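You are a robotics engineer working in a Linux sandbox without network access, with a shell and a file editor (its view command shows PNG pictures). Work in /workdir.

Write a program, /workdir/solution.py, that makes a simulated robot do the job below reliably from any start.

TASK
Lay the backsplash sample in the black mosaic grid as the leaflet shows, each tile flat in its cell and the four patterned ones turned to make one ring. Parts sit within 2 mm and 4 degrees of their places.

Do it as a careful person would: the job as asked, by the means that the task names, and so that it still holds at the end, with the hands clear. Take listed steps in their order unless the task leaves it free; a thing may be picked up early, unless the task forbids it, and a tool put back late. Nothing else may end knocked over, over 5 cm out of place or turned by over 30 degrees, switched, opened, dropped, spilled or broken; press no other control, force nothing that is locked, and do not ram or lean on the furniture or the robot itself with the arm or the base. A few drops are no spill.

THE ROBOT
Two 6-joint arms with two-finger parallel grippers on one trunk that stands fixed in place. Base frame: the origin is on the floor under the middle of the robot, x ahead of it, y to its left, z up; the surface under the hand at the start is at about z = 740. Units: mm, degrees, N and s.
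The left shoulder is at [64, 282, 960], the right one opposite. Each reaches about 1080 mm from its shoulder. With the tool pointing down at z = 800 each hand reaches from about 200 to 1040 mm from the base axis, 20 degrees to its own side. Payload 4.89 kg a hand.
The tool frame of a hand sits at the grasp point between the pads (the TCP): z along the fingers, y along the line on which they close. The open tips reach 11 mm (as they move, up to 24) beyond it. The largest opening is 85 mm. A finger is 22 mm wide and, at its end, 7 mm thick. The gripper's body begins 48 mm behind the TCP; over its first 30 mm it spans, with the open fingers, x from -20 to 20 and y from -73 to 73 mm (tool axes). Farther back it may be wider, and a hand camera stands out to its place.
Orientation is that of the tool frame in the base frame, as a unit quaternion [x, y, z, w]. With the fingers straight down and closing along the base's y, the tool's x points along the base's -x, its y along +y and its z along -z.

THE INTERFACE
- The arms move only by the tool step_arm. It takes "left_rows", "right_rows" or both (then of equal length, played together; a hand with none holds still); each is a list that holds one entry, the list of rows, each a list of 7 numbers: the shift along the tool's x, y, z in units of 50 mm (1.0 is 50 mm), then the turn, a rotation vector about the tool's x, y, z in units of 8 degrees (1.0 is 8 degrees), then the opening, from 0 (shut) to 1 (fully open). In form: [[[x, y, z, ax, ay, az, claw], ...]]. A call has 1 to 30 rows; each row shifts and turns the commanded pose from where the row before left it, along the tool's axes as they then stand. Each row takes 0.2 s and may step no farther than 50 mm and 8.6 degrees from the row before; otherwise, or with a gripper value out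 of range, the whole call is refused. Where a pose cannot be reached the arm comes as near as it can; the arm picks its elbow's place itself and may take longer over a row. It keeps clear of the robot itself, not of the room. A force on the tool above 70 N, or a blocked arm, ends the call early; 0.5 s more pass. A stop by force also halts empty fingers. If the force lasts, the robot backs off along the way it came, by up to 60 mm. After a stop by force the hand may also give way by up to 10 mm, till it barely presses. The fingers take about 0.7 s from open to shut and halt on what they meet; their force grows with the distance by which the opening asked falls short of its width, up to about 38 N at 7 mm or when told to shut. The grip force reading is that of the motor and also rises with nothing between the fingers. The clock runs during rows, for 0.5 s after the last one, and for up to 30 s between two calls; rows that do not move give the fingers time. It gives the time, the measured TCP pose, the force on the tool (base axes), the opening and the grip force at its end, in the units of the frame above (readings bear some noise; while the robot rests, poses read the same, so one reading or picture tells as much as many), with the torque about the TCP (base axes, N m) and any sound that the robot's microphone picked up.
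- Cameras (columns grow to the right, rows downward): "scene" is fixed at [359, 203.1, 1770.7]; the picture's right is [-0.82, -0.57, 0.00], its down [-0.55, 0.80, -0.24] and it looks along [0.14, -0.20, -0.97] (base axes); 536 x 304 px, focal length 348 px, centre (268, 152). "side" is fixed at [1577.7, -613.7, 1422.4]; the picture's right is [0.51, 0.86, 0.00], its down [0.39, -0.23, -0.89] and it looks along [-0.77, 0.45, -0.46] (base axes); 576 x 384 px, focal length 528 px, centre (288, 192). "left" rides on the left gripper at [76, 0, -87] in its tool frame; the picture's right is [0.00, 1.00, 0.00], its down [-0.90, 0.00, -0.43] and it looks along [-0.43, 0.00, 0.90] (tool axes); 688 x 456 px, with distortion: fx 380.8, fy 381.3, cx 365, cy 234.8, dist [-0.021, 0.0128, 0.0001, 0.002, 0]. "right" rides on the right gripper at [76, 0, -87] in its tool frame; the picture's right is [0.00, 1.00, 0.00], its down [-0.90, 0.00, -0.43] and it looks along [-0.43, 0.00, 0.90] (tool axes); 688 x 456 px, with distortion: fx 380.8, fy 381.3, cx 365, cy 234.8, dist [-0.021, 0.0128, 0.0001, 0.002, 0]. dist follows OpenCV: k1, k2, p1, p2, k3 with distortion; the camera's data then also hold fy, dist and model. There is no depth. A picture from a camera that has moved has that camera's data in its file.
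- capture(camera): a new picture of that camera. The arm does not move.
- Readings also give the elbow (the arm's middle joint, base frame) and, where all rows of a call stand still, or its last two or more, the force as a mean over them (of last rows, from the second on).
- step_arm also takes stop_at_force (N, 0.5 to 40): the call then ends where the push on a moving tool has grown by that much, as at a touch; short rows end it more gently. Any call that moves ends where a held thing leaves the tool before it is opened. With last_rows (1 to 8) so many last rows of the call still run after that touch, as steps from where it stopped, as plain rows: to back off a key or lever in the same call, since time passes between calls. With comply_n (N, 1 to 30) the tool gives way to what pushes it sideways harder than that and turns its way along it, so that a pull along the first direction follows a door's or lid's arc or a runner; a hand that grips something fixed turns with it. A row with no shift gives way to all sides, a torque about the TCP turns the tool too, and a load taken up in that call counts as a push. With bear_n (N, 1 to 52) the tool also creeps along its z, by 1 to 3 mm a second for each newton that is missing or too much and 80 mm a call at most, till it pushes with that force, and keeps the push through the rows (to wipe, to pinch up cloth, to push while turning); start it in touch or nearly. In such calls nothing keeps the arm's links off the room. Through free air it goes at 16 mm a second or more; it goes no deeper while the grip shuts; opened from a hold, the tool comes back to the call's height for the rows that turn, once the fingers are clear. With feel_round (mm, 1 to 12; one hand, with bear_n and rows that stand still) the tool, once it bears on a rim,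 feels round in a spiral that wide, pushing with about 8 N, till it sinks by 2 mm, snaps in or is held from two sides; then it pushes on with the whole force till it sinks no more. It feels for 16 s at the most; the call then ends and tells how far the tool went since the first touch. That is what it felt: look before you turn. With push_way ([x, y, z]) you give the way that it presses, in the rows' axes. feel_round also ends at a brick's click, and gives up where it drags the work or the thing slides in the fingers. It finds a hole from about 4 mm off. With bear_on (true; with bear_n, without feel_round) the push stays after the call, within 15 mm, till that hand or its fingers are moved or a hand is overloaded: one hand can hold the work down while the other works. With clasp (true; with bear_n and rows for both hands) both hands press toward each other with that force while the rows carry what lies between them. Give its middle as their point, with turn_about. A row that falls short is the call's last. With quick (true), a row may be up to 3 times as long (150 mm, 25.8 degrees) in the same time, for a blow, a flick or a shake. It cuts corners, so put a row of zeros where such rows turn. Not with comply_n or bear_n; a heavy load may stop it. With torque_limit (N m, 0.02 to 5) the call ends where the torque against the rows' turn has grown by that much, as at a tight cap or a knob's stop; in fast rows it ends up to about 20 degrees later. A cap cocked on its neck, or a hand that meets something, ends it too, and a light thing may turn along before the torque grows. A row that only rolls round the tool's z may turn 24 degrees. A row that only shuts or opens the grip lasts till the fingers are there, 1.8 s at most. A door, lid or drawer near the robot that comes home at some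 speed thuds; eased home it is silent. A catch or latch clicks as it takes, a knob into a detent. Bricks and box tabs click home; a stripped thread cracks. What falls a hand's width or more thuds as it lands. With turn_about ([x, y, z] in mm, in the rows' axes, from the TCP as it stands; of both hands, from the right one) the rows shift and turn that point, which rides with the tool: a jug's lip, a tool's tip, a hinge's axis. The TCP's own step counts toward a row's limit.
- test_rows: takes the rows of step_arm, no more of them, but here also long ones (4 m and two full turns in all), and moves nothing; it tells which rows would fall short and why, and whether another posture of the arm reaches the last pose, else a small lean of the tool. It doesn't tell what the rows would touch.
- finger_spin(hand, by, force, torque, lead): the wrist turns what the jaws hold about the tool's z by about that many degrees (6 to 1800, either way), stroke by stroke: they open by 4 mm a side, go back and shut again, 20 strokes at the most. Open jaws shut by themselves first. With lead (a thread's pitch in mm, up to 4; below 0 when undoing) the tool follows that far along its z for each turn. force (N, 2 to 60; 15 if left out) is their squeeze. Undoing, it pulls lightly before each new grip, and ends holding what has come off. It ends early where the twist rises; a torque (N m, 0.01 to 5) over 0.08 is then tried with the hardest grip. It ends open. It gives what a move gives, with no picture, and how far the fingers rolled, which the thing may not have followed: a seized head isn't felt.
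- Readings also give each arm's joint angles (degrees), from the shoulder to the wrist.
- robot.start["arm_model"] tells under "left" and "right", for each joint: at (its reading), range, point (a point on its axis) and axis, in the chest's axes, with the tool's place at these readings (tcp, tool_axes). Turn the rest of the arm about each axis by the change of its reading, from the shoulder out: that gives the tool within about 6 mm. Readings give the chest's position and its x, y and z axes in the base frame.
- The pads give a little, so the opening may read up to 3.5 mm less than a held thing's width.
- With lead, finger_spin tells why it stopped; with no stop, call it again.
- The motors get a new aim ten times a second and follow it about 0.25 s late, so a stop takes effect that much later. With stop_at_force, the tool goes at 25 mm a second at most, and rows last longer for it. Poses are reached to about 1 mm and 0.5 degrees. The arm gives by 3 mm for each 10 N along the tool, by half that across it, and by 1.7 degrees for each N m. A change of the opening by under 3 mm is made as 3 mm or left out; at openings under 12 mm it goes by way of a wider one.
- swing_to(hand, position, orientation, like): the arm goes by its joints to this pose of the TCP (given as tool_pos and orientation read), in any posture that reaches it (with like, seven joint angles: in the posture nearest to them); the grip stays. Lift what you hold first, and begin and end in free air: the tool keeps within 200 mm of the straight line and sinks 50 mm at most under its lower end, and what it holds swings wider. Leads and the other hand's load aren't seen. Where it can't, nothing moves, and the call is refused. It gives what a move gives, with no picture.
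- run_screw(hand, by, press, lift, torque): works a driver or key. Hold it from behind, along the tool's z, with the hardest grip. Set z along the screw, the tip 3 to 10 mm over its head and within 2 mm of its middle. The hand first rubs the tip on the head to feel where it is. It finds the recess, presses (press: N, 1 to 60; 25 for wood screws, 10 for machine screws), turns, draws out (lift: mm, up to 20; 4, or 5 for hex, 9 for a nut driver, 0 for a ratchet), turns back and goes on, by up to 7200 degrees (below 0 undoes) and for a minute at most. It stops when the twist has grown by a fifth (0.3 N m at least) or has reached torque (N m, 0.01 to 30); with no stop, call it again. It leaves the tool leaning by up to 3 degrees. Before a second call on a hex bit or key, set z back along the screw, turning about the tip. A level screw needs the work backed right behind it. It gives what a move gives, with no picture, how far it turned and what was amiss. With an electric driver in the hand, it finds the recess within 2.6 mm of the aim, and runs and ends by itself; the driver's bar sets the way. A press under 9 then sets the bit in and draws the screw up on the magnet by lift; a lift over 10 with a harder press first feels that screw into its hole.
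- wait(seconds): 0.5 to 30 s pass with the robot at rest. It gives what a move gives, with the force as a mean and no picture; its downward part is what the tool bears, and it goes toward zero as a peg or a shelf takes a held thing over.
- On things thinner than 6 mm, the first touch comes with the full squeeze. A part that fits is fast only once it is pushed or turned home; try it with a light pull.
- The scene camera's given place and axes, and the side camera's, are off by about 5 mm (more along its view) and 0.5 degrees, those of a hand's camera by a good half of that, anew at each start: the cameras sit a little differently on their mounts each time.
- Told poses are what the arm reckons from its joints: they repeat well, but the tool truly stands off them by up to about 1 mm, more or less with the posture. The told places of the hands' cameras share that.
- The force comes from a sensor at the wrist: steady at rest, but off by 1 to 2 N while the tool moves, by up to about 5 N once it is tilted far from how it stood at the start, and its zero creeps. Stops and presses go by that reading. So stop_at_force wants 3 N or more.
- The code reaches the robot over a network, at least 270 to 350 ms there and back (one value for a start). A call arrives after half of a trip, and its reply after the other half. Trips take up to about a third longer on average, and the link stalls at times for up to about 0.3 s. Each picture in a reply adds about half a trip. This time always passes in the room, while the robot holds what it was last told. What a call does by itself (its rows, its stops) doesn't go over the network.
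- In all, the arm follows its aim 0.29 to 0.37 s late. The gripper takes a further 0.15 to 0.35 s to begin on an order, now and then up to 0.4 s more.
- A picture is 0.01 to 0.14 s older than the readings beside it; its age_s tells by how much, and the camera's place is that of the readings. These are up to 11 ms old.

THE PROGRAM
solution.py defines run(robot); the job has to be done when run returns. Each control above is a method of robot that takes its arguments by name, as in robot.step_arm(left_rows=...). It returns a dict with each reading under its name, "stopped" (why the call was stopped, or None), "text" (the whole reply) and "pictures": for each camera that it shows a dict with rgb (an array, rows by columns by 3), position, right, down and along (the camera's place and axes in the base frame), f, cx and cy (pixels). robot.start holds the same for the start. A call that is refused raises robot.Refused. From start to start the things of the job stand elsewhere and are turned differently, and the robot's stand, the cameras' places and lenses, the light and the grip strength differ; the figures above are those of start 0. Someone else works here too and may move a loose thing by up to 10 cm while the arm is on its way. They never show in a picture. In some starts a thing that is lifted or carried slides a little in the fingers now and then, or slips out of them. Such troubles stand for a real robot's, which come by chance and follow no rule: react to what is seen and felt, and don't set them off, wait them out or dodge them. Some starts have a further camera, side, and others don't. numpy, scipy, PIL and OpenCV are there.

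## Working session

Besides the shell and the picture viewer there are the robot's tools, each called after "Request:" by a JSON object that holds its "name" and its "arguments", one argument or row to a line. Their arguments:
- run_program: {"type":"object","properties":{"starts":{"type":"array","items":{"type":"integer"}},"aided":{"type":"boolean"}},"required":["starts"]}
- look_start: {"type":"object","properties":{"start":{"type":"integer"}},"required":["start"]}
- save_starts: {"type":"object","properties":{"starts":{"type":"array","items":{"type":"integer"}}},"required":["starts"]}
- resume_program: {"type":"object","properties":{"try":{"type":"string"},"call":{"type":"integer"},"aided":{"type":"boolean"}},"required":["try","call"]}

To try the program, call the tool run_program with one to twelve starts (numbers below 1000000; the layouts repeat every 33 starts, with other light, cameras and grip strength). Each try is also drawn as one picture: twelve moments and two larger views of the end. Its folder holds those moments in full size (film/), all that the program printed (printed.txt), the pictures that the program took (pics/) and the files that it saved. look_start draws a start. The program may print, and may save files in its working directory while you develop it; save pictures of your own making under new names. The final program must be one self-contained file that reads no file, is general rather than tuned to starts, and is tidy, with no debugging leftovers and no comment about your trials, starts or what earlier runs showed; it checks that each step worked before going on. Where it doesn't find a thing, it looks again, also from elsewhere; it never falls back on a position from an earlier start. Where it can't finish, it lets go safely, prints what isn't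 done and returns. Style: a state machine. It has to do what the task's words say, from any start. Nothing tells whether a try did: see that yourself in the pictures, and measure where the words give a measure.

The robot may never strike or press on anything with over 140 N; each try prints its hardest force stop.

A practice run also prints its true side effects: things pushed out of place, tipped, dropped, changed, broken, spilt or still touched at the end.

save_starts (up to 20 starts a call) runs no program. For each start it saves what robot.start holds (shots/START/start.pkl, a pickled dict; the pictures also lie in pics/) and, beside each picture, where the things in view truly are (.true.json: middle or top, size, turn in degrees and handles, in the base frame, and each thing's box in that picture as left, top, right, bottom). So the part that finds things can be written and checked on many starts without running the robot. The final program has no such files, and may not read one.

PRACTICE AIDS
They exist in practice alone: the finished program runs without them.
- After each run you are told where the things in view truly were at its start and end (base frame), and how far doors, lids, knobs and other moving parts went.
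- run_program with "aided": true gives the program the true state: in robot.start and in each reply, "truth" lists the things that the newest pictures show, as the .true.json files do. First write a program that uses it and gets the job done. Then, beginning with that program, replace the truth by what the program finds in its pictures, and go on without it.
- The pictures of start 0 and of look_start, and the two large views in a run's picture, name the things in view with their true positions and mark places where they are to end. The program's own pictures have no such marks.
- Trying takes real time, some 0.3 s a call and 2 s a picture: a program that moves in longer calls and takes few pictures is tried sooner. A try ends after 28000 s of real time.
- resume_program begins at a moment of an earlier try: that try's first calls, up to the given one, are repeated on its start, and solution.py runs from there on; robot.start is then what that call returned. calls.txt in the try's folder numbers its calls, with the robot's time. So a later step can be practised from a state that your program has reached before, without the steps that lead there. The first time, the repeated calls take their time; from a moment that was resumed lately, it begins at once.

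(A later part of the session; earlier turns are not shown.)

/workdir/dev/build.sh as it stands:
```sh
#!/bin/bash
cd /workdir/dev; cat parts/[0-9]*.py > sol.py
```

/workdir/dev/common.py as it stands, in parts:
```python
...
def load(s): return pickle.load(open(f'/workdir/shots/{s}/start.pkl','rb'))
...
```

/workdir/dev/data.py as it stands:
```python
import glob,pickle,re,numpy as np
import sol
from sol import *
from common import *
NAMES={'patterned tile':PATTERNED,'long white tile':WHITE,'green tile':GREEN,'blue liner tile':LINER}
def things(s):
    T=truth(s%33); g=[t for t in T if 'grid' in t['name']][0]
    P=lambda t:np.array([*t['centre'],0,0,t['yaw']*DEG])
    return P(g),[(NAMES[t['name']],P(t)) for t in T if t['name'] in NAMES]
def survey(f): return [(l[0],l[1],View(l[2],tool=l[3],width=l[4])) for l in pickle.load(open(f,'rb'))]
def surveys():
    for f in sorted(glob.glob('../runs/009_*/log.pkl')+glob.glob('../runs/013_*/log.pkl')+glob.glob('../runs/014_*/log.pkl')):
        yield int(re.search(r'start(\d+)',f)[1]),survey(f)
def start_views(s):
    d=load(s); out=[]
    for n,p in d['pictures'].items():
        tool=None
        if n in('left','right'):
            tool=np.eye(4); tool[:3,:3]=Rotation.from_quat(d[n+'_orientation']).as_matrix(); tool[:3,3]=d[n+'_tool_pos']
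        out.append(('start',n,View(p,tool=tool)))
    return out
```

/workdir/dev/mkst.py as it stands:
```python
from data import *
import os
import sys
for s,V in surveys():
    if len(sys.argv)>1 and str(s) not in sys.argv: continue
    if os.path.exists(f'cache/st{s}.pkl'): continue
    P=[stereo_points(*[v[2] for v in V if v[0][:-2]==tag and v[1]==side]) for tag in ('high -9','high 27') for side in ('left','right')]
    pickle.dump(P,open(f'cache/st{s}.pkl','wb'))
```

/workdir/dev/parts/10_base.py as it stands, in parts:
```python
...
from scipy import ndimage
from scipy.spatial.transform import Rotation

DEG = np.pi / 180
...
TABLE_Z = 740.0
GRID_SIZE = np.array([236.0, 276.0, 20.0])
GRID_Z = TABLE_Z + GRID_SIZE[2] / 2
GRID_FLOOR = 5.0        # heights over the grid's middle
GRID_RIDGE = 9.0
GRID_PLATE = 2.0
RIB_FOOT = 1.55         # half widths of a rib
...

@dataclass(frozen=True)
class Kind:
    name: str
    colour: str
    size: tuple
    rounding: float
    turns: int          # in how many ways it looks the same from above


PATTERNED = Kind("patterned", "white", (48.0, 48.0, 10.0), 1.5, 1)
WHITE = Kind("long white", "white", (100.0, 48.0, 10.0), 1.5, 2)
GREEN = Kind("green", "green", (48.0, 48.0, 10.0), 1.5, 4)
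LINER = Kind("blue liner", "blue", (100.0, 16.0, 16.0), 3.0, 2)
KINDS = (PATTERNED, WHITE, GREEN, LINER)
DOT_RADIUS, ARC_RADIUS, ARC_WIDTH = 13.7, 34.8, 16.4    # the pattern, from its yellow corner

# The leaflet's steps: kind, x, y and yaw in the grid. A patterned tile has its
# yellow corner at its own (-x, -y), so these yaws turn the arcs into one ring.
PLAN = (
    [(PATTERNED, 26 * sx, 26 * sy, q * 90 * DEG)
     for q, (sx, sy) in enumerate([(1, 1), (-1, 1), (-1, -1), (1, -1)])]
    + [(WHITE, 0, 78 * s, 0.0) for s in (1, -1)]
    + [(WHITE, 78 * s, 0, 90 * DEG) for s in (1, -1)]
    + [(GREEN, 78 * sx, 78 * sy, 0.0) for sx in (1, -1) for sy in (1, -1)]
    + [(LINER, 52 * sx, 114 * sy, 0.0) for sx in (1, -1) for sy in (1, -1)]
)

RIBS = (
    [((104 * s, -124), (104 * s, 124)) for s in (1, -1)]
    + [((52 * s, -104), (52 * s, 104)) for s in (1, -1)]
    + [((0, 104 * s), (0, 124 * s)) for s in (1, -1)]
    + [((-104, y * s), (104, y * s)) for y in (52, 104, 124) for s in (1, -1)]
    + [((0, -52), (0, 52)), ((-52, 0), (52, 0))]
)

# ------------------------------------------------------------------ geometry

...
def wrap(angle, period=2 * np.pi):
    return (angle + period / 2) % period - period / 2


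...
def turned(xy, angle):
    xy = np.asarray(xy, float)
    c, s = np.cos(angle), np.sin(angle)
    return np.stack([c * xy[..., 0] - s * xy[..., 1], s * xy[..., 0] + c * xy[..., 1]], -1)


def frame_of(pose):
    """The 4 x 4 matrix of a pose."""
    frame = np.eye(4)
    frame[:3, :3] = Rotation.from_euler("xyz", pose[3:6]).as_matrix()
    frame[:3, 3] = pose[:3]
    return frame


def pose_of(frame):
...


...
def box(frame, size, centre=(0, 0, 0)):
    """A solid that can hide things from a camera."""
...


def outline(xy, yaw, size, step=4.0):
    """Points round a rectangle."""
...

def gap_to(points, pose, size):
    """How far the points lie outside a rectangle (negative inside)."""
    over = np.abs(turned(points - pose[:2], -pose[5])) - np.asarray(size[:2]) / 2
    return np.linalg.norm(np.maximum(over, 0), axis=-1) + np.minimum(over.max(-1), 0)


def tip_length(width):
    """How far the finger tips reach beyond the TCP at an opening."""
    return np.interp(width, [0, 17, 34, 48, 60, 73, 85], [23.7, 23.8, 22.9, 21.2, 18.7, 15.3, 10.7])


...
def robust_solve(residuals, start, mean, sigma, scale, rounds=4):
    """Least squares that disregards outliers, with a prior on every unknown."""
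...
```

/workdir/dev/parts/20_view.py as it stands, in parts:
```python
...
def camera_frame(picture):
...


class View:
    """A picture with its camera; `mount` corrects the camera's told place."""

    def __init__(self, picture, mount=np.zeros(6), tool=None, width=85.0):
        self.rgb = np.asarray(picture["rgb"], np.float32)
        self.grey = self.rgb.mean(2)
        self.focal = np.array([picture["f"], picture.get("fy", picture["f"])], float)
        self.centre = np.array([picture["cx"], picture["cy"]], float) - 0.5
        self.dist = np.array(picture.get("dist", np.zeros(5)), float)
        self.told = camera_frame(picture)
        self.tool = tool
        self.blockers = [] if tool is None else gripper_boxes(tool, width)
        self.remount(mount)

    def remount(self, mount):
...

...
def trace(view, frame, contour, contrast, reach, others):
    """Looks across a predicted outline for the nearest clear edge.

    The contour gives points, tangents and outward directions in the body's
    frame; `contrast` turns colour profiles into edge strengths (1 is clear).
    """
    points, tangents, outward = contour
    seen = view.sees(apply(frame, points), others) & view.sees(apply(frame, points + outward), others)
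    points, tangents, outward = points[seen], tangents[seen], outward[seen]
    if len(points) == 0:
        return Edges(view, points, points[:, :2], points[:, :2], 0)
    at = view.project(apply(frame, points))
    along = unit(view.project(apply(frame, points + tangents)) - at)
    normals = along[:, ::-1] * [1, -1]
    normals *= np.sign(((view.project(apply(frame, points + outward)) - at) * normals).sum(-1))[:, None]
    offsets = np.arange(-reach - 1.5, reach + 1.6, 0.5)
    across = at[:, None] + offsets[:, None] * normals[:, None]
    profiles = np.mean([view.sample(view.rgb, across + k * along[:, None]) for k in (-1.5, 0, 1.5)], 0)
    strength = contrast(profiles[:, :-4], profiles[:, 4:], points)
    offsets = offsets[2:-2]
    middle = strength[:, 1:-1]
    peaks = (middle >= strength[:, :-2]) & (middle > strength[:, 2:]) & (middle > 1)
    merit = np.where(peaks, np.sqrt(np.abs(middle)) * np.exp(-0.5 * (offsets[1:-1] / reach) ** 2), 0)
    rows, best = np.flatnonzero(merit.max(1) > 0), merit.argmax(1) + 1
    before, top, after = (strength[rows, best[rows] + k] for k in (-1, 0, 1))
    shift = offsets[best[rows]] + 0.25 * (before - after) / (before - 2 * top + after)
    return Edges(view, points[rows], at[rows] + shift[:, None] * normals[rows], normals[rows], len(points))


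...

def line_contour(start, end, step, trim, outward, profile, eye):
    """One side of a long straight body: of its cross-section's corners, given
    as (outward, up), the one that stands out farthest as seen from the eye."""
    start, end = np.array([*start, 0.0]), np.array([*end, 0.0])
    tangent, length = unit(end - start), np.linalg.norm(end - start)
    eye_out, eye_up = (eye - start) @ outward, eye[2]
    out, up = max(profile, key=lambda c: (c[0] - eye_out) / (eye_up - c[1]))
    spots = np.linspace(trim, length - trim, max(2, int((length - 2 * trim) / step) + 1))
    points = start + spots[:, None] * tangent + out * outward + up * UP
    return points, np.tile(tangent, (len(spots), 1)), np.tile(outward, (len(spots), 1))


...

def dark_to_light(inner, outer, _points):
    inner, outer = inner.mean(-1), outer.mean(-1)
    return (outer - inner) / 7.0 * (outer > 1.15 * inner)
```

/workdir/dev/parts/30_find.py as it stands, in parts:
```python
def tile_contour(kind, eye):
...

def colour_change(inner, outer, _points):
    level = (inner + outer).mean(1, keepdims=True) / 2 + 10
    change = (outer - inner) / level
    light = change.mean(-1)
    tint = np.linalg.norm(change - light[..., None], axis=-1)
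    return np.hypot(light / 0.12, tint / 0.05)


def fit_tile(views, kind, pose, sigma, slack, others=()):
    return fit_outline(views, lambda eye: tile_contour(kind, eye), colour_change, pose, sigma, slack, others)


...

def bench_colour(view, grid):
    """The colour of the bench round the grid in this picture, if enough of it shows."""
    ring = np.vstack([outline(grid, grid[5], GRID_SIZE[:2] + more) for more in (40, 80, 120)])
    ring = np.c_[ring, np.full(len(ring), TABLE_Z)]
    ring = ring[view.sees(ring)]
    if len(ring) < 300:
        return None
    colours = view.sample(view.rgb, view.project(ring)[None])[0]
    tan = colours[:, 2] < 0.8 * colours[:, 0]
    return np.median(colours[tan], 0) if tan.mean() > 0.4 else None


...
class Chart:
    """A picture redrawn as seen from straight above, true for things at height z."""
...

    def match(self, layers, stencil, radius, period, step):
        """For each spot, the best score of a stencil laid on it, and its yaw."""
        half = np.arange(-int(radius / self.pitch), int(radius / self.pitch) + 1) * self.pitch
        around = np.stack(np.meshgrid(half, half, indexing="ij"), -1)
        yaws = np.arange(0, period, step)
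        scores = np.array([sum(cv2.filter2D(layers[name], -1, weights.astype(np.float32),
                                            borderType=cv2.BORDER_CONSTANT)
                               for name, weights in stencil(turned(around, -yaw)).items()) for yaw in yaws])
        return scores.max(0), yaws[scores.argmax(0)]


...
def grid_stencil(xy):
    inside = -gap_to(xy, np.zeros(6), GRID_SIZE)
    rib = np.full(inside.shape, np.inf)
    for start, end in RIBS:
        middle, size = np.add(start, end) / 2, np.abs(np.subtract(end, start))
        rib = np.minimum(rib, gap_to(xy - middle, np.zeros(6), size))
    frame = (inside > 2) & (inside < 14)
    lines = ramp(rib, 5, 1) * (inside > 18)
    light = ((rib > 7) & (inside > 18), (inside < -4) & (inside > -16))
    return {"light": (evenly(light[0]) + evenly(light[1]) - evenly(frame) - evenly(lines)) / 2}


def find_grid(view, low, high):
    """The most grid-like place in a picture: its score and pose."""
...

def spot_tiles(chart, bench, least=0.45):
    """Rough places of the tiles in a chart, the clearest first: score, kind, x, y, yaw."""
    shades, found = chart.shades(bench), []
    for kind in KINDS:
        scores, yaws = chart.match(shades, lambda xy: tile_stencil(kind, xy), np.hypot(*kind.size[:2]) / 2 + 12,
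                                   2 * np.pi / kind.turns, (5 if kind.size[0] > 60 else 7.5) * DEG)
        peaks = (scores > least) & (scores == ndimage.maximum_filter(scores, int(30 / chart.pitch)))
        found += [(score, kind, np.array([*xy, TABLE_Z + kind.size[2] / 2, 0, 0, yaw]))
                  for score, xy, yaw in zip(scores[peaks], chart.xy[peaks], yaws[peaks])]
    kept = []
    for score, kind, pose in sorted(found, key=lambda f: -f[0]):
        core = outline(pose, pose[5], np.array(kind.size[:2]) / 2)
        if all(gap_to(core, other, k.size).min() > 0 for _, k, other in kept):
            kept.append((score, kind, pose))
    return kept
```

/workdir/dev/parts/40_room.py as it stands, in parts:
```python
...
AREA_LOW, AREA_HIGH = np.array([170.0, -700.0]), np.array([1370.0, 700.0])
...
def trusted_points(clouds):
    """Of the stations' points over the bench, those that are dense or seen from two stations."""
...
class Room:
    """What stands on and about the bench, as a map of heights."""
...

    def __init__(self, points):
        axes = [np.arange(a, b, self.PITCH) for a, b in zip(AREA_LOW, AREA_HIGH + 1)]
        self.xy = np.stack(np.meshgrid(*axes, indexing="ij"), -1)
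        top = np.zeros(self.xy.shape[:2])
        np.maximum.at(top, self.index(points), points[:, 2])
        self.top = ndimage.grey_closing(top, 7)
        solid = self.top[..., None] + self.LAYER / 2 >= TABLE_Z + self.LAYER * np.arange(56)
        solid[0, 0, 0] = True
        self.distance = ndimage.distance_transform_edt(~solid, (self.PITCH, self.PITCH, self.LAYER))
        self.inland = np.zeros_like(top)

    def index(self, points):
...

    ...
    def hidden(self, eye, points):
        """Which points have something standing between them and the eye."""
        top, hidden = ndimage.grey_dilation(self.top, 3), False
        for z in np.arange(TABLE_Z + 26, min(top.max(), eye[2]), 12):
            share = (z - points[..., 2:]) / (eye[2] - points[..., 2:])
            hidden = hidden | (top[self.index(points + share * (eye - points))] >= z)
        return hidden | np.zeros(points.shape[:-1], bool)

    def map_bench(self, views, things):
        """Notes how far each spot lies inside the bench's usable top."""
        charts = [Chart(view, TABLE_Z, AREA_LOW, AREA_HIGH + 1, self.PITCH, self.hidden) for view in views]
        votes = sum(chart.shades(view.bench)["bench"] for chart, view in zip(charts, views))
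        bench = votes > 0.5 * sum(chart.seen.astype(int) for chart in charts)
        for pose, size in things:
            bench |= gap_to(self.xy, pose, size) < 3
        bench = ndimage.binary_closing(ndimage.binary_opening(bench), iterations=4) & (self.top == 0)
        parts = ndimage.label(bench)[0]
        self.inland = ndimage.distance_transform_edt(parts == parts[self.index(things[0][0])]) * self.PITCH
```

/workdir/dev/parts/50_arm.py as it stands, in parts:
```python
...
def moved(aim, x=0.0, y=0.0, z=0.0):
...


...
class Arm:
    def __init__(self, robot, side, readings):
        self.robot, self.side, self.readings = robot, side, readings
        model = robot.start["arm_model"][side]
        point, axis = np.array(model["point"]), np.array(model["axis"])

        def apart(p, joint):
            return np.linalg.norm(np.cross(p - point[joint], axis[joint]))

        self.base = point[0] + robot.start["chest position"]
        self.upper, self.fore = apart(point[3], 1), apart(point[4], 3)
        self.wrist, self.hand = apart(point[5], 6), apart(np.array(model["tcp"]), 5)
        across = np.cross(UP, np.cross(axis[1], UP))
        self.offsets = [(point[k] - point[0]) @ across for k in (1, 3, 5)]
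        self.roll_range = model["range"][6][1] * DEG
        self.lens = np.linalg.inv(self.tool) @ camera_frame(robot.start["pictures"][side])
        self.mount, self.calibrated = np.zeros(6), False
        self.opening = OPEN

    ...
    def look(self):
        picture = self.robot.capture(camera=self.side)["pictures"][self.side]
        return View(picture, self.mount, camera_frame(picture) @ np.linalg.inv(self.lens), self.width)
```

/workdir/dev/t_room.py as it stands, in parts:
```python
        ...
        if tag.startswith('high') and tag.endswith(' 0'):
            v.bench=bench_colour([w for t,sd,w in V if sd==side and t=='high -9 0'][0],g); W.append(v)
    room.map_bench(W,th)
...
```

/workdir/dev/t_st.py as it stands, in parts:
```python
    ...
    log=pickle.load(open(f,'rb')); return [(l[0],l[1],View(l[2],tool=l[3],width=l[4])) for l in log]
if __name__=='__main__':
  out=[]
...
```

View /workdir/dev/a.png

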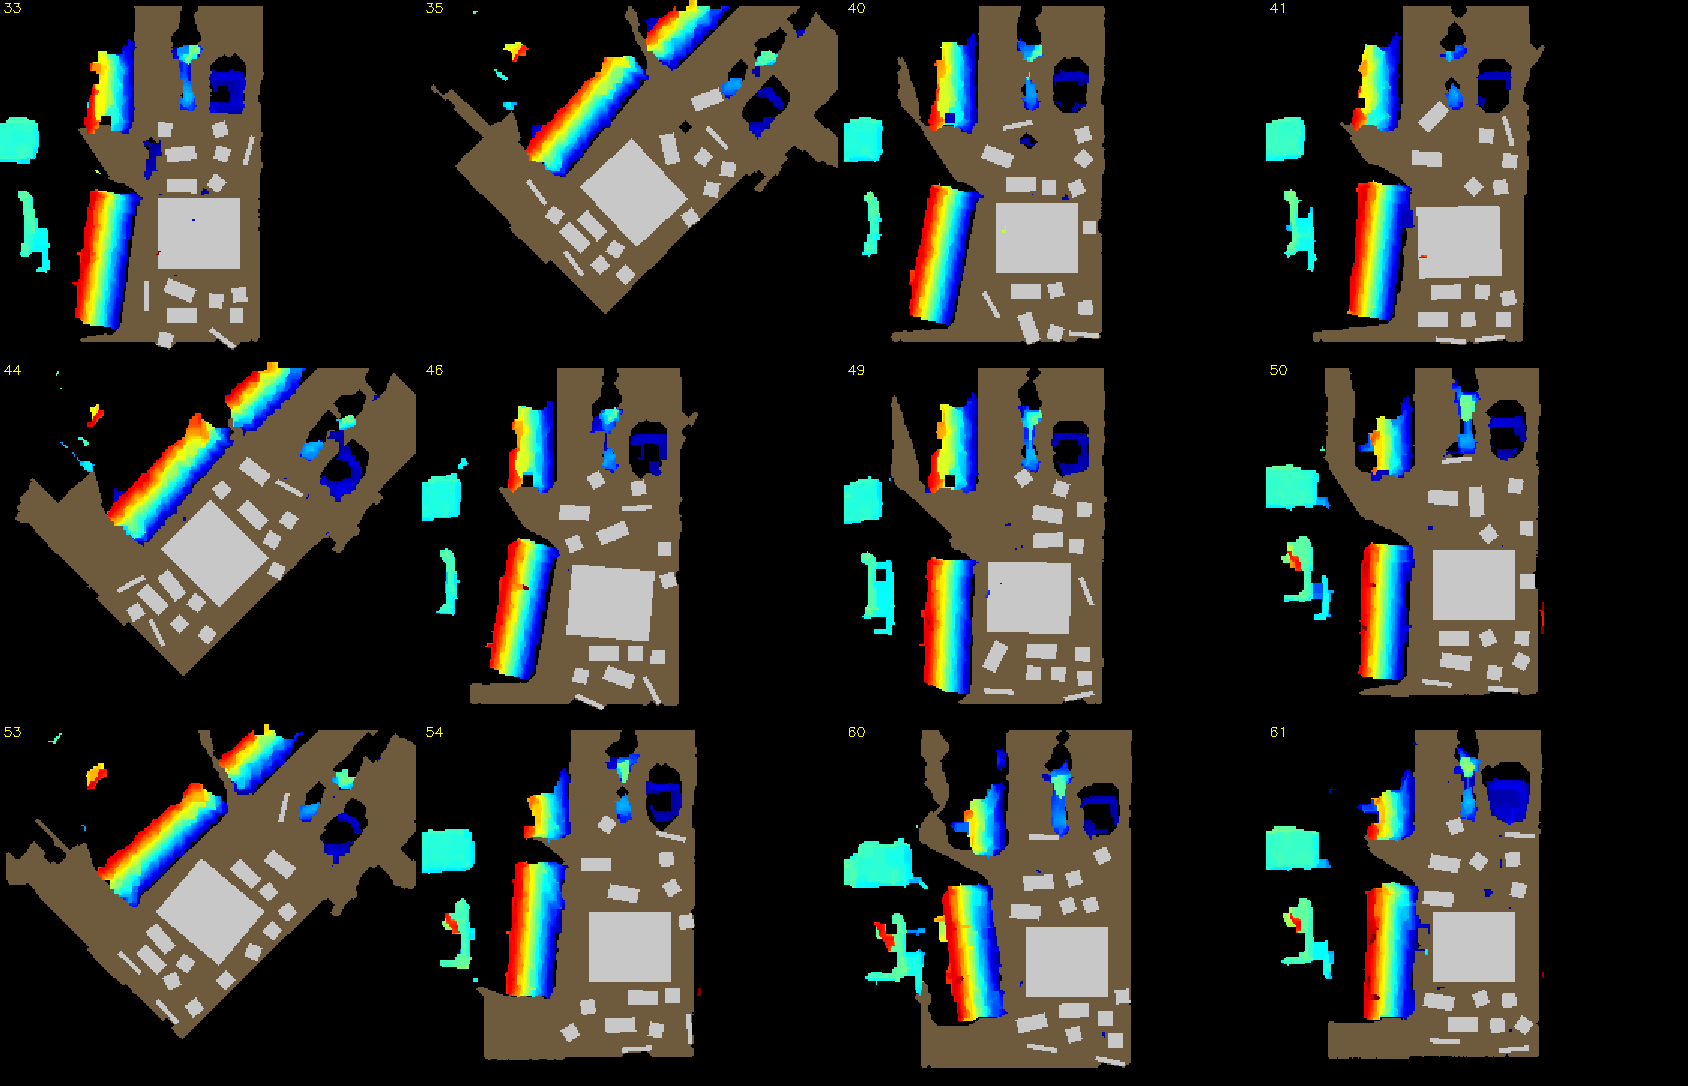

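```bash
cd /workdir/dev
python3 - <<'E'
s=open('parts/40_room.py').read()
s=s.replace('''    def __init__(self, points):
''','''    def __init__(self, points, grid, tiles=()):
        points = points[gap_to(points[:, :2], grid, GRID_SIZE) > np.where(points[:, 2] < TABLE_Z + 55, 12, 4)]
        for pose, size in tiles:
            points = points[(gap_to(points[:, :2], pose, size) > 12) | (points[:, 2] > TABLE_Z + 55)]
''')
s=s.replace('''        self.top = ndimage.grey_closing(top, 7)
''','''        top = ndimage.grey_closing(top, 7)
        parts = ndimage.label(top > 0, np.ones((3, 3)))[0]
        self.top = top * (np.bincount(parts.ravel())[parts] >= 14)
''')
s=s.replace('''        self.inland = np.zeros_like(top)
''','''        self.inland = self.usable = np.zeros_like(top)
''')
s=s.replace('''"""Notes how far each spot lies inside the bench's usable top."""''','''"""Notes how far each spot lies inside the bench's top, and inside the part in use."""''')
s=s.replace('''        self.inland = ndimage.distance_transform_edt(parts == parts[self.index(things[0][0])]) * self.PITCH
''','''        bench = parts == parts[self.index(things[0][0])]
        sides = ConvexHull(np.vstack([outline(pose, pose[5], size) for pose, size in things])).equations
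        in_use = (self.xy @ sides[:, :2].T + sides[:, 2]).max(-1) < 12
        self.inland = ndimage.distance_transform_edt(bench) * self.PITCH
        self.usable = ndimage.distance_transform_edt(bench & in_use) * self.PITCH
''')
open('parts/40_room.py','w').write(s)
s=open('parts/10_base.py').read()
s=s.replace("from scipy.spatial.transform","from scipy.spatial import ConvexHull\nfrom scipy.spatial.transform")
s=s.replace('''def gap_to(points''','''def patch(xs, ys, step=2.0):
    """Points that cover a rectangle between these bounds."""
    axes = [np.linspace(a, b, int(abs(b - a) / step) + 2) for a, b in (xs, ys)]
    return np.stack(np.meshgrid(*axes), -1).reshape(-1, 2)


def gap_to(points''')
s=s.replace('''def tip_length''','''def rib_distance(xy):
    """How far points of the grid lie from the nearest rib's middle line."""
    return np.min([gap_to(xy - np.add(start, end) / 2, np.zeros(6), np.abs(np.subtract(end, start)))
                   for start, end in RIBS], 0)


def tip_length''')
open('parts/10_base.py','w').write(s)

s=open('parts/20_view.py').read()
s=s.replace('''    def __init__(self, picture, mount=np.zeros(6), tool=None, width=85.0):
''','''    def __init__(self, picture, mount=np.zeros(6), tool=None, width=85.0, bench=None):
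''').replace('''        self.tool = tool
''','''        self.tool, self.bench = tool, bench
''')
a=s.index("@dataclass\nclass Fit"); b=s.index("def line_contour")
s=s[:a]+'''@dataclass
class Fit:
    frame: np.ndarray
    shift: np.ndarray   # from the first guess, in its own axes
    spread: np.ndarray
    support: int        # outline points that the pictures bear out
    share: float        # of those in sight
    edges: list

    @property
    def pose(self):
        return pose_of(self.frame)


def fit_outline(views, contour_for, contrast, guess, sigma, slack, others=()):
    """Moves a body from a guessed frame, by about `slack` mm at most, till its outline meets the pictures'."""
    sigma, shift = np.array(sigma, float), np.zeros(6)

    def misses(x):
        return np.concatenate([e.misses(guess @ frame_of(x)) for e in edges])

    for share in (1, 0.6, 0.35, 0, 0):
        frame, edges, scale = guess @ frame_of(shift), [], 0
        for view in views:
            eye = (view.eye - frame[:3, 3]) @ frame[:3, :3]
            reach = max(2.0, round(share * slack * view.focal[0] / np.linalg.norm(eye)))
            edges.append(trace(view, frame, contour_for(eye), contrast, reach, others))
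            scale = max(scale, reach * 0.5)
        if sum(len(e.points) for e in edges) < 8:
            return Fit(guess, np.zeros(6), sigma, 0, 0.0, [])
        shift, spread = robust_solve(misses, shift, np.zeros(6), sigma, scale, rounds=3)
    support = int((np.abs(misses(shift)) < 1.0).sum())
    return Fit(guess @ frame_of(shift), shift, spread, support, support / sum(e.sought for e in edges), edges)


'''+s[b:]
s=s.replace("contrast(profiles[:, :-4], profiles[:, 4:], points)","contrast(profiles[:, :-4], profiles[:, 4:])").replace("def dark_to_light(inner, outer, _points)","def dark_to_light(inner, outer)")
open('parts/20_view.py','w').write(s)

s=open('parts/30_find.py').read()
s=s.replace("def colour_change(inner, outer, _points)","def colour_change(inner, outer)")
a=s.index("def fit_tile"); b=s.index("def bench_colour")
s=s[:a]+'''def fit_tile(views, kind, guess, sigma, slack, others=()):
    return fit_outline(views, lambda eye: tile_contour(kind, eye), colour_change, guess, sigma, slack, others)


def fit_grid(views, pose, slack, others=(), loose=1.0):
    sigma = [slack, slack, 0.4 * loose, 0.15 * DEG * loose, 0.15 * DEG * loose, slack / 150]
    level = frame_of([pose[0], pose[1], GRID_Z, 0, 0, pose[5]])
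    return fit_outline(views, grid_contour, dark_to_light, level, sigma, slack, others)


def solve_mount(fits):
    """The error of a hand camera's told place, from its pictures of one unmoved grid."""
    edges = [fit.edges[0] for fit in fits]
    x, y, _, _, _, yaw = fits[0].pose

    def misses(unknowns):
        for e in edges:
            e.view.remount(unknowns[:6])
        return np.concatenate([e.misses(frame_of(unknowns[6:])) for e in edges])

    mean = np.r_[np.zeros(6), x, y, GRID_Z, 0, 0, yaw]
    sigma = np.array([0.6, 0.6, 0.8, 0.002, 0.002, 0.002, 10, 10, 0.02, 1e-4, 1e-4, 0.1])
    solution = robust_solve(misses, mean, mean, sigma, 6.0)[0]
    solution = robust_solve(misses, solution, mean, sigma, 1.5, rounds=6)[0]
    return solution[:6], solution[6:], np.median(np.abs(misses(solution)))


'''+s[b:]
a=s.index("    rib = np.full(inside.shape"); b=s.index("    frame = (inside > 2)")
s=s[:a]+"    rib = rib_distance(xy)\n"+s[b:]
s=s.replace('''    def match(self''','''    def at(self, layer, xy):
        """A layer's values at these places; 0 off the chart."""
        cells = (np.asarray(xy) - self.low) / self.pitch
        return ndimage.map_coordinates(layer.astype(np.float32), np.moveaxis(cells, -1, 0), order=1)

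    def match(self''')
s=s.replace('''def spot_tiles(chart, bench, least=0.45):
    """Rough places of the tiles in a chart, the clearest first: score, kind, x, y, yaw."""
    shades, found = chart.shades(bench), []
    for kind in KINDS:''','''def spot_tiles(chart, shades, kinds=KINDS, least=0.55):
    """Rough places of the tiles in a chart, the clearest first: score, kind and pose."""
    found = []
    for kind in kinds:''')
s=s.replace("np.array([*xy, TABLE_Z + kind.size[2] / 2, 0, 0, yaw])","lying(kind, xy, yaw)")
s=s.replace('''def spot_tiles''','''def lying(kind, xy, yaw):
    """The pose of a tile that lies on the bench."""
    return np.array([xy[0], xy[1], TABLE_Z + kind.size[2] / 2, 0, 0, yaw])


def spot_tiles''')
open('parts/30_find.py','w').write(s)
E
cat > parts/45_world.py <<'E'
@dataclass(eq=False)
class Tile:
    """A tile that is not yet in its cell."""
    kind: Kind
    pose: np.ndarray
    doubt: float
    barred: set = field(default_factory=set)     # ways of taking it that failed where it lies

    @property
    def stray(self):
        return self.pose[2] > TABLE_Z + self.kind.size[2] / 2 + 1.5

    def top(self, xy):
        """The height of its upper face over these places."""
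        normal = frame_of(self.pose)[:3, 2]
        return self.pose[2] + (self.kind.size[2] / 2 - (xy - self.pose[:2]) @ normal[:2]) / normal[2]

    def put(self, pose, doubt):
        if np.linalg.norm(pose[:2] - self.pose[:2]) > 8:
            self.barred = set()
        self.pose, self.doubt = pose, doubt


class World:
    """What is known of the grid, the tiles and their surroundings."""

    def __init__(self, room, grid):
        self.room, self.grid = room, grid
        self.tiles, self.filled = [], set()

    def cell(self, number, grid=None):
        """The frame of a tile that sits in this cell."""
        kind, x, y, yaw = PLAN[number]
        local = [x, y, GRID_FLOOR + kind.size[2] / 2, 0, 0, yaw]
        return frame_of(self.grid if grid is None else grid) @ frame_of(local)

    def empty(self, kind=None):
        return [n for n, cell in enumerate(PLAN) if n not in self.filled and kind in (None, cell[0])]

    def loose(self, kind):
        return [tile for tile in self.tiles if tile.kind is kind]

    def things(self, *but):
        """Pose and size of the grid and of the loose tiles."""
        return [(self.grid, GRID_SIZE)] + [(t.pose, t.kind.size) for t in self.tiles if t not in but]

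    def solids(self, *but):
        """The tiles, loose or laid, as solids that hide things."""
        return ([box(frame_of(t.pose), t.kind.size) for t in self.tiles if t not in but]
                + [box(self.cell(n), PLAN[n][0].size) for n in self.filled if n not in but])

    def floor(self, xy, *but):
        """The height of whatever lies under these places."""
        height = np.maximum(self.room.top[self.room.index(xy)], TABLE_Z)
        local = turned(xy - self.grid[:2], -self.grid[5])
        over = gap_to(xy, self.grid, GRID_SIZE)
        if over.min() < 0:
            relief = np.where(rib_distance(local) < RIB_FOOT, GRID_RIDGE, np.where(over > -13, GRID_PLATE, GRID_FLOOR))
            height = np.where(over < 0, GRID_Z + relief, height)
            for n in self.filled - set(but):
                kind, x, y, yaw = PLAN[n]
                height[gap_to(local, np.array([x, y, 0, 0, 0, yaw]), kind.size) < 0] = GRID_Z + GRID_FLOOR + kind.size[2]
        for tile in self.tiles:
            if tile not in but:
                height = np.maximum(height, tile.top(xy) * (gap_to(xy, tile.pose, tile.kind.size) < 0))
        return height

    def set_grid(self, pose):
        """Takes a new pose of the grid, which looks the same from either end; tells how far it moved."""
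        turn = wrap(pose[5] - self.grid[5], np.pi)
        moved_by = np.linalg.norm(pose[:2] - self.grid[:2]) + 150 * abs(turn)
        self.grid = np.array([pose[0], pose[1], GRID_Z, 0, 0, self.grid[5] + turn])
        return moved_by

    def see_grid(self, view, others=(), search=True, loose=1.0):
        """Measures the grid in a picture, where it was or else round about; None if it doesn't show."""
        others = [*others, *self.solids()]

        def clear(fit):
            return fit.support >= 60 and fit.share >= 0.7 and fit.spread[:2].max() < 0.4 * loose

        fit = fit_grid([view], self.grid, 3 + loose, others, loose)
        if not clear(fit) and search:
            before = self.grid
            self.set_grid(find_grid(view, before[:2] - 330, before[:2] + 330)[1])
            others = [*others[:len(others) - len(self.solids())], *self.solids()]
            fit = fit_grid([view], self.grid, 8 + loose, others, loose)
            self.grid = before
        if not clear(fit):
            return None
        self.set_grid(fit.pose)
        return fit

    def chart(self, view, z, reach):
        """A chart of just the part of the bench that a picture shows."""
        rough = Chart(view, z, AREA_LOW, AREA_HIGH, 20.0, reach=reach)
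        xy = rough.xy[rough.seen]
        return Chart(view, z, xy.min(0) - 20, xy.max(0) + 20, 2.5, self.room.hidden, reach) if len(xy) else None

    def sightings(self, view, chart, shades):
        """The tiles that lie wholly in sight on the bench."""
        seen = []
        for _, kind, pose in spot_tiles(chart, shades):
            size = np.array(kind.size[:2])
            rim = outline(pose, pose[5], size + 22)
            rim = rim[(chart.at(chart.seen, rim) > 0.5) & (gap_to(rim, self.grid, GRID_SIZE) > 0)]
            if (chart.at(chart.seen, outline(pose, pose[5], size + 2)).mean() < 0.93
                    or gap_to(pose[:2], self.grid, GRID_SIZE) < 0
                    or len(rim) < 15 or chart.at(shades["bench"], rim).mean() < 0.35):
                continue
            distance = np.linalg.norm(view.eye - pose[:3])
            others = [solid for solid in self.solids() if np.linalg.norm(solid[0][:2, 3] - pose[:2]) > 20]
            fit = fit_tile([view], kind, frame_of(pose), [4, 4, 0.01, 1e-4, 1e-4, 4 * DEG], 4, others)
            if fit.share > 0.5:
                seen.append(Tile(kind, lying(kind, fit.pose, fit.pose[5]), distance / 200))
        return seen

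    def notice(self, view, reach=520.0):
        """Brings the loose tiles up to date with a picture; gives those that it showed."""
        chart = self.chart(view, TABLE_Z + 10, reach)
        if chart is None or view.bench is None:
            return []
        shades, shown = chart.shades(view.bench), []
        for new in self.sightings(view, chart, shades):
            core = outline(new.pose, new.pose[5], np.array(new.kind.size[:2]) * 0.7)
            there = [t for t in self.tiles if t not in shown and not t.stray
                     and gap_to(core, t.pose, t.kind.size).min() < 0]
            old = next((t for t in there if t.kind is new.kind), None)
            self.tiles = [t for t in self.tiles if t not in there or t is old]
            if old is None:
                self.tiles.append(new)
            else:
                turn = wrap(new.pose[5] - old.pose[5], 2 * np.pi / old.kind.turns)
                new.pose[5] = old.pose[5] + turn
                off = np.linalg.norm(new.pose[:2] - old.pose[:2]) + 25 * abs(turn)
                if new.doubt < 1.3 * old.doubt or off > 2 * new.doubt + 2:
                    old.put(new.pose, new.doubt)
            shown.append(old or new)
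        for tile in [t for t in self.tiles if t not in shown]:
            face = tile.pose[:2] + turned(patch(*[(-0.4 * s, 0.4 * s) for s in tile.kind.size[:2]], 4), tile.pose[5])
            if not tile.stray and chart.at(shades["bench"], face).mean() > 0.6:
                self.tiles.remove(tile)
        return shown


E
python3 - <<'E'
s=open('/workdir/dev/parts/50_arm.py').read()
s=s.replace("self.mount, self.calibrated = np.zeros(6), False","self.mount, self.bench = np.zeros(6), None")
s=s.replace('''        return View(picture, self.mount, camera_frame(picture) @ np.linalg.inv(self.lens), self.width)''','''        tool = camera_frame(picture) @ np.linalg.inv(self.lens)
        return View(picture, self.mount, tool, self.width, self.bench)''')
open('/workdir/dev/parts/50_arm.py','w').write(s)
E
./build.sh; cat > mkworld.py <<'E'
from data import *
import time,os
def make(s,V,verbose=True):
    g,T=things(s); t=time.time()
    P=trusted_points(pickle.load(open(f'cache/st{s}.pkl','rb')))
    w=World(Room(P,g),g); W=[]
    for tag,side,v in V:
        v.bench=bench_colour(v if side=='scene' else [u for t_,sd,u in V if sd==side and t_=='high -9 0'][0],g)
        if tag.startswith('high') and tag.endswith(' 0'): W.append(v)
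    def report():
        e=[min((np.linalg.norm(t.pose[:2]-q[:2]),abs(wrap(t.pose[5]-q[5],2*np.pi/k.turns))/DEG) for k,q in T if k is t.kind) for t in w.tiles]
        ok=np.array([x for x in e if x[0]<20]); return f'n {len(w.tiles)} matched {len(ok)} err {ok.max(0).round(1)} extra {[(t.kind.name[:4],*t.pose[:2].astype(int).tolist()) for t,x in zip(w.tiles,e) if x[0]>=20]}'
    for v in W: w.notice(v,1150)
    r=report()
    for tag,side,v in V:
        if tag.startswith('mid'): w.notice(v,700)
    if verbose: print(s,r,'|',report(),f'{time.time()-t:.0f}s')
    w.room=Room(P,g,w.things()[1:]); w.room.map_bench(W,w.things())
    return w
if __name__=='__main__':
  for s,V in surveys():
    pickle.dump(make(s,V),open(f'cache/w{s}.pkl','wb'))
E
python3 mkworld.py
```

```text
33 n 12 matched 12 err [11.9  3. ] extra [] | n 14 matched 14 err [8.5 0.9] extra [] 16s
35 n 16 matched 15 err [7.  0.7] extra [('blue', 958, -161)] | n 16 matched 15 err [4.9 0.6] extra [('blue', 960, -159)] 16s
40 n 16 matched 15 err [7.2 1.2] extra [('blue', 883, 59)] | n 16 matched 15 err [6.9 1. ] extra [('blue', 886, 63)] 17s
41 n 14 matched 13 err [11.9  1.3] extra [('blue', 831, -9)] | n 16 matched 15 err [11.4  1.1] extra [('blue', 832, -8)] 17s
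44 n 15 matched 14 err [7.5 1. ] extra [('blue', 1082, -229)] | n 15 matched 14 err [6.6 1.1] extra [('blue', 1082, -226)] 17s
46 n 14 matched 13 err [12.6  2.9] extra [('blue', 818, -66)] | n 15 matched 14 err [9.9 0.8] extra [('blue', 818, -71)] 18s
49 n 16 matched 15 err [5.2 1.2] extra [('blue', 791, 140)] | n 16 matched 15 err [4.3 0.8] extra [('blue', 791, 139)] 16s
50 n 16 matched 15 err [9.7 2.3] extra [('blue', 843, 188)] | n 16 matched 15 err [7. 1.] extra [('blue', 840, 190)] 17s
53 n 15 matched 14 err [3.5 0.9] extra [('blue', 877, -369)] | n 15 matched 14 err [2.7 0.6] extra [('blue', 880, -369)] 17s
54 n 17 matched 16 err [9.9 0.9] extra [('blue', 952, -32)] | n 16 matched 15 err [5.9 1.6] extra [('blue', 948, -31)] 17s
60 n 15 matched 14 err [6.4 1.1] extra [('blue', 930, 60)] | n 16 matched 15 err [6.4 0.8] extra [('blue', 929, 57)] 17s
61 n 9 matched 9 err [8.4 1.8] extra [] | n 9 matched 9 err [5.2 1.5] extra [] 17s
```

```bash
cd /workdir/dev; sed -i 's/for z in np.arange(TABLE_Z + 26, min/for z in np.arange(TABLE_Z + 55, min/' parts/40_room.py; ./build.sh; cat > t_miss.py <<'E'
from mkworld import *
for s,V in surveys():
    if s not in (33,44,46,53,61): continue
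    w=make(s,V); g,T=things(s)
    for k,q in T:
        if not any(t.kind is k and np.linalg.norm(t.pose[:2]-q[:2])<20 for t in w.tiles):
            print('  missing',k.name,q[:2])
            for tag,side,v in V:
                if not tag.startswith('mid'): continue
                c=Chart(v,750,q[:2]-100,q[:2]+100,2.5,w.room.hidden); sh=c.shades(v.bench)
                for sc,kk,p in spot_tiles(c,sh,[k],0.3):
                    if np.linalg.norm(p[:2]-q[:2])<15:
                        size=np.array(k.size[:2]); f=fit_tile([v],k,frame_of(p),[4,4,.01,1e-4,1e-4,4*DEG],4)
                        print('     ',tag,round(float(sc),2),'seen',c.at(c.seen,outline(p,p[5],size+2)).mean().round(2),'rim',c.at(sh['bench'],outline(p,p[5],size+22)).mean().round(2),'share',round(f.share,2),v.bench)
E
python3 t_miss.py
```

```text
33 n 14 matched 13 err [11.9  3. ] extra [('blue', 857, 204)] | n 16 matched 15 err [8.5 0.9] extra [('blue', 852, 203)] 17s
44 n 16 matched 15 err [7.6 1. ] extra [('blue', 1082, -229)] | n 16 matched 15 err [6.6 1.1] extra [('blue', 1082, -226)] 18s
46 n 14 matched 13 err [12.6  2.9] extra [('blue', 818, -66)] | n 15 matched 14 err [9.9 0.8] extra [('blue', 818, -71)] 18s
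  missing blue liner [279. -63.]
      mid -270 0.98 seen 1.0 rim 1.0 share 0.5 [99.42285  83.490234 56.594727]
53 n 16 matched 15 err [3.6 0.9] extra [('blue', 877, -369)] | n 16 matched 15 err [2.7 0.6] extra [('blue', 880, -369)] 19s
61 n 16 matched 15 err [9.4 1.8] extra [('blue', 807, -8)] | n 16 matched 15 err [5.3 1.5] extra [('blue', 804, -8)] 19s
```

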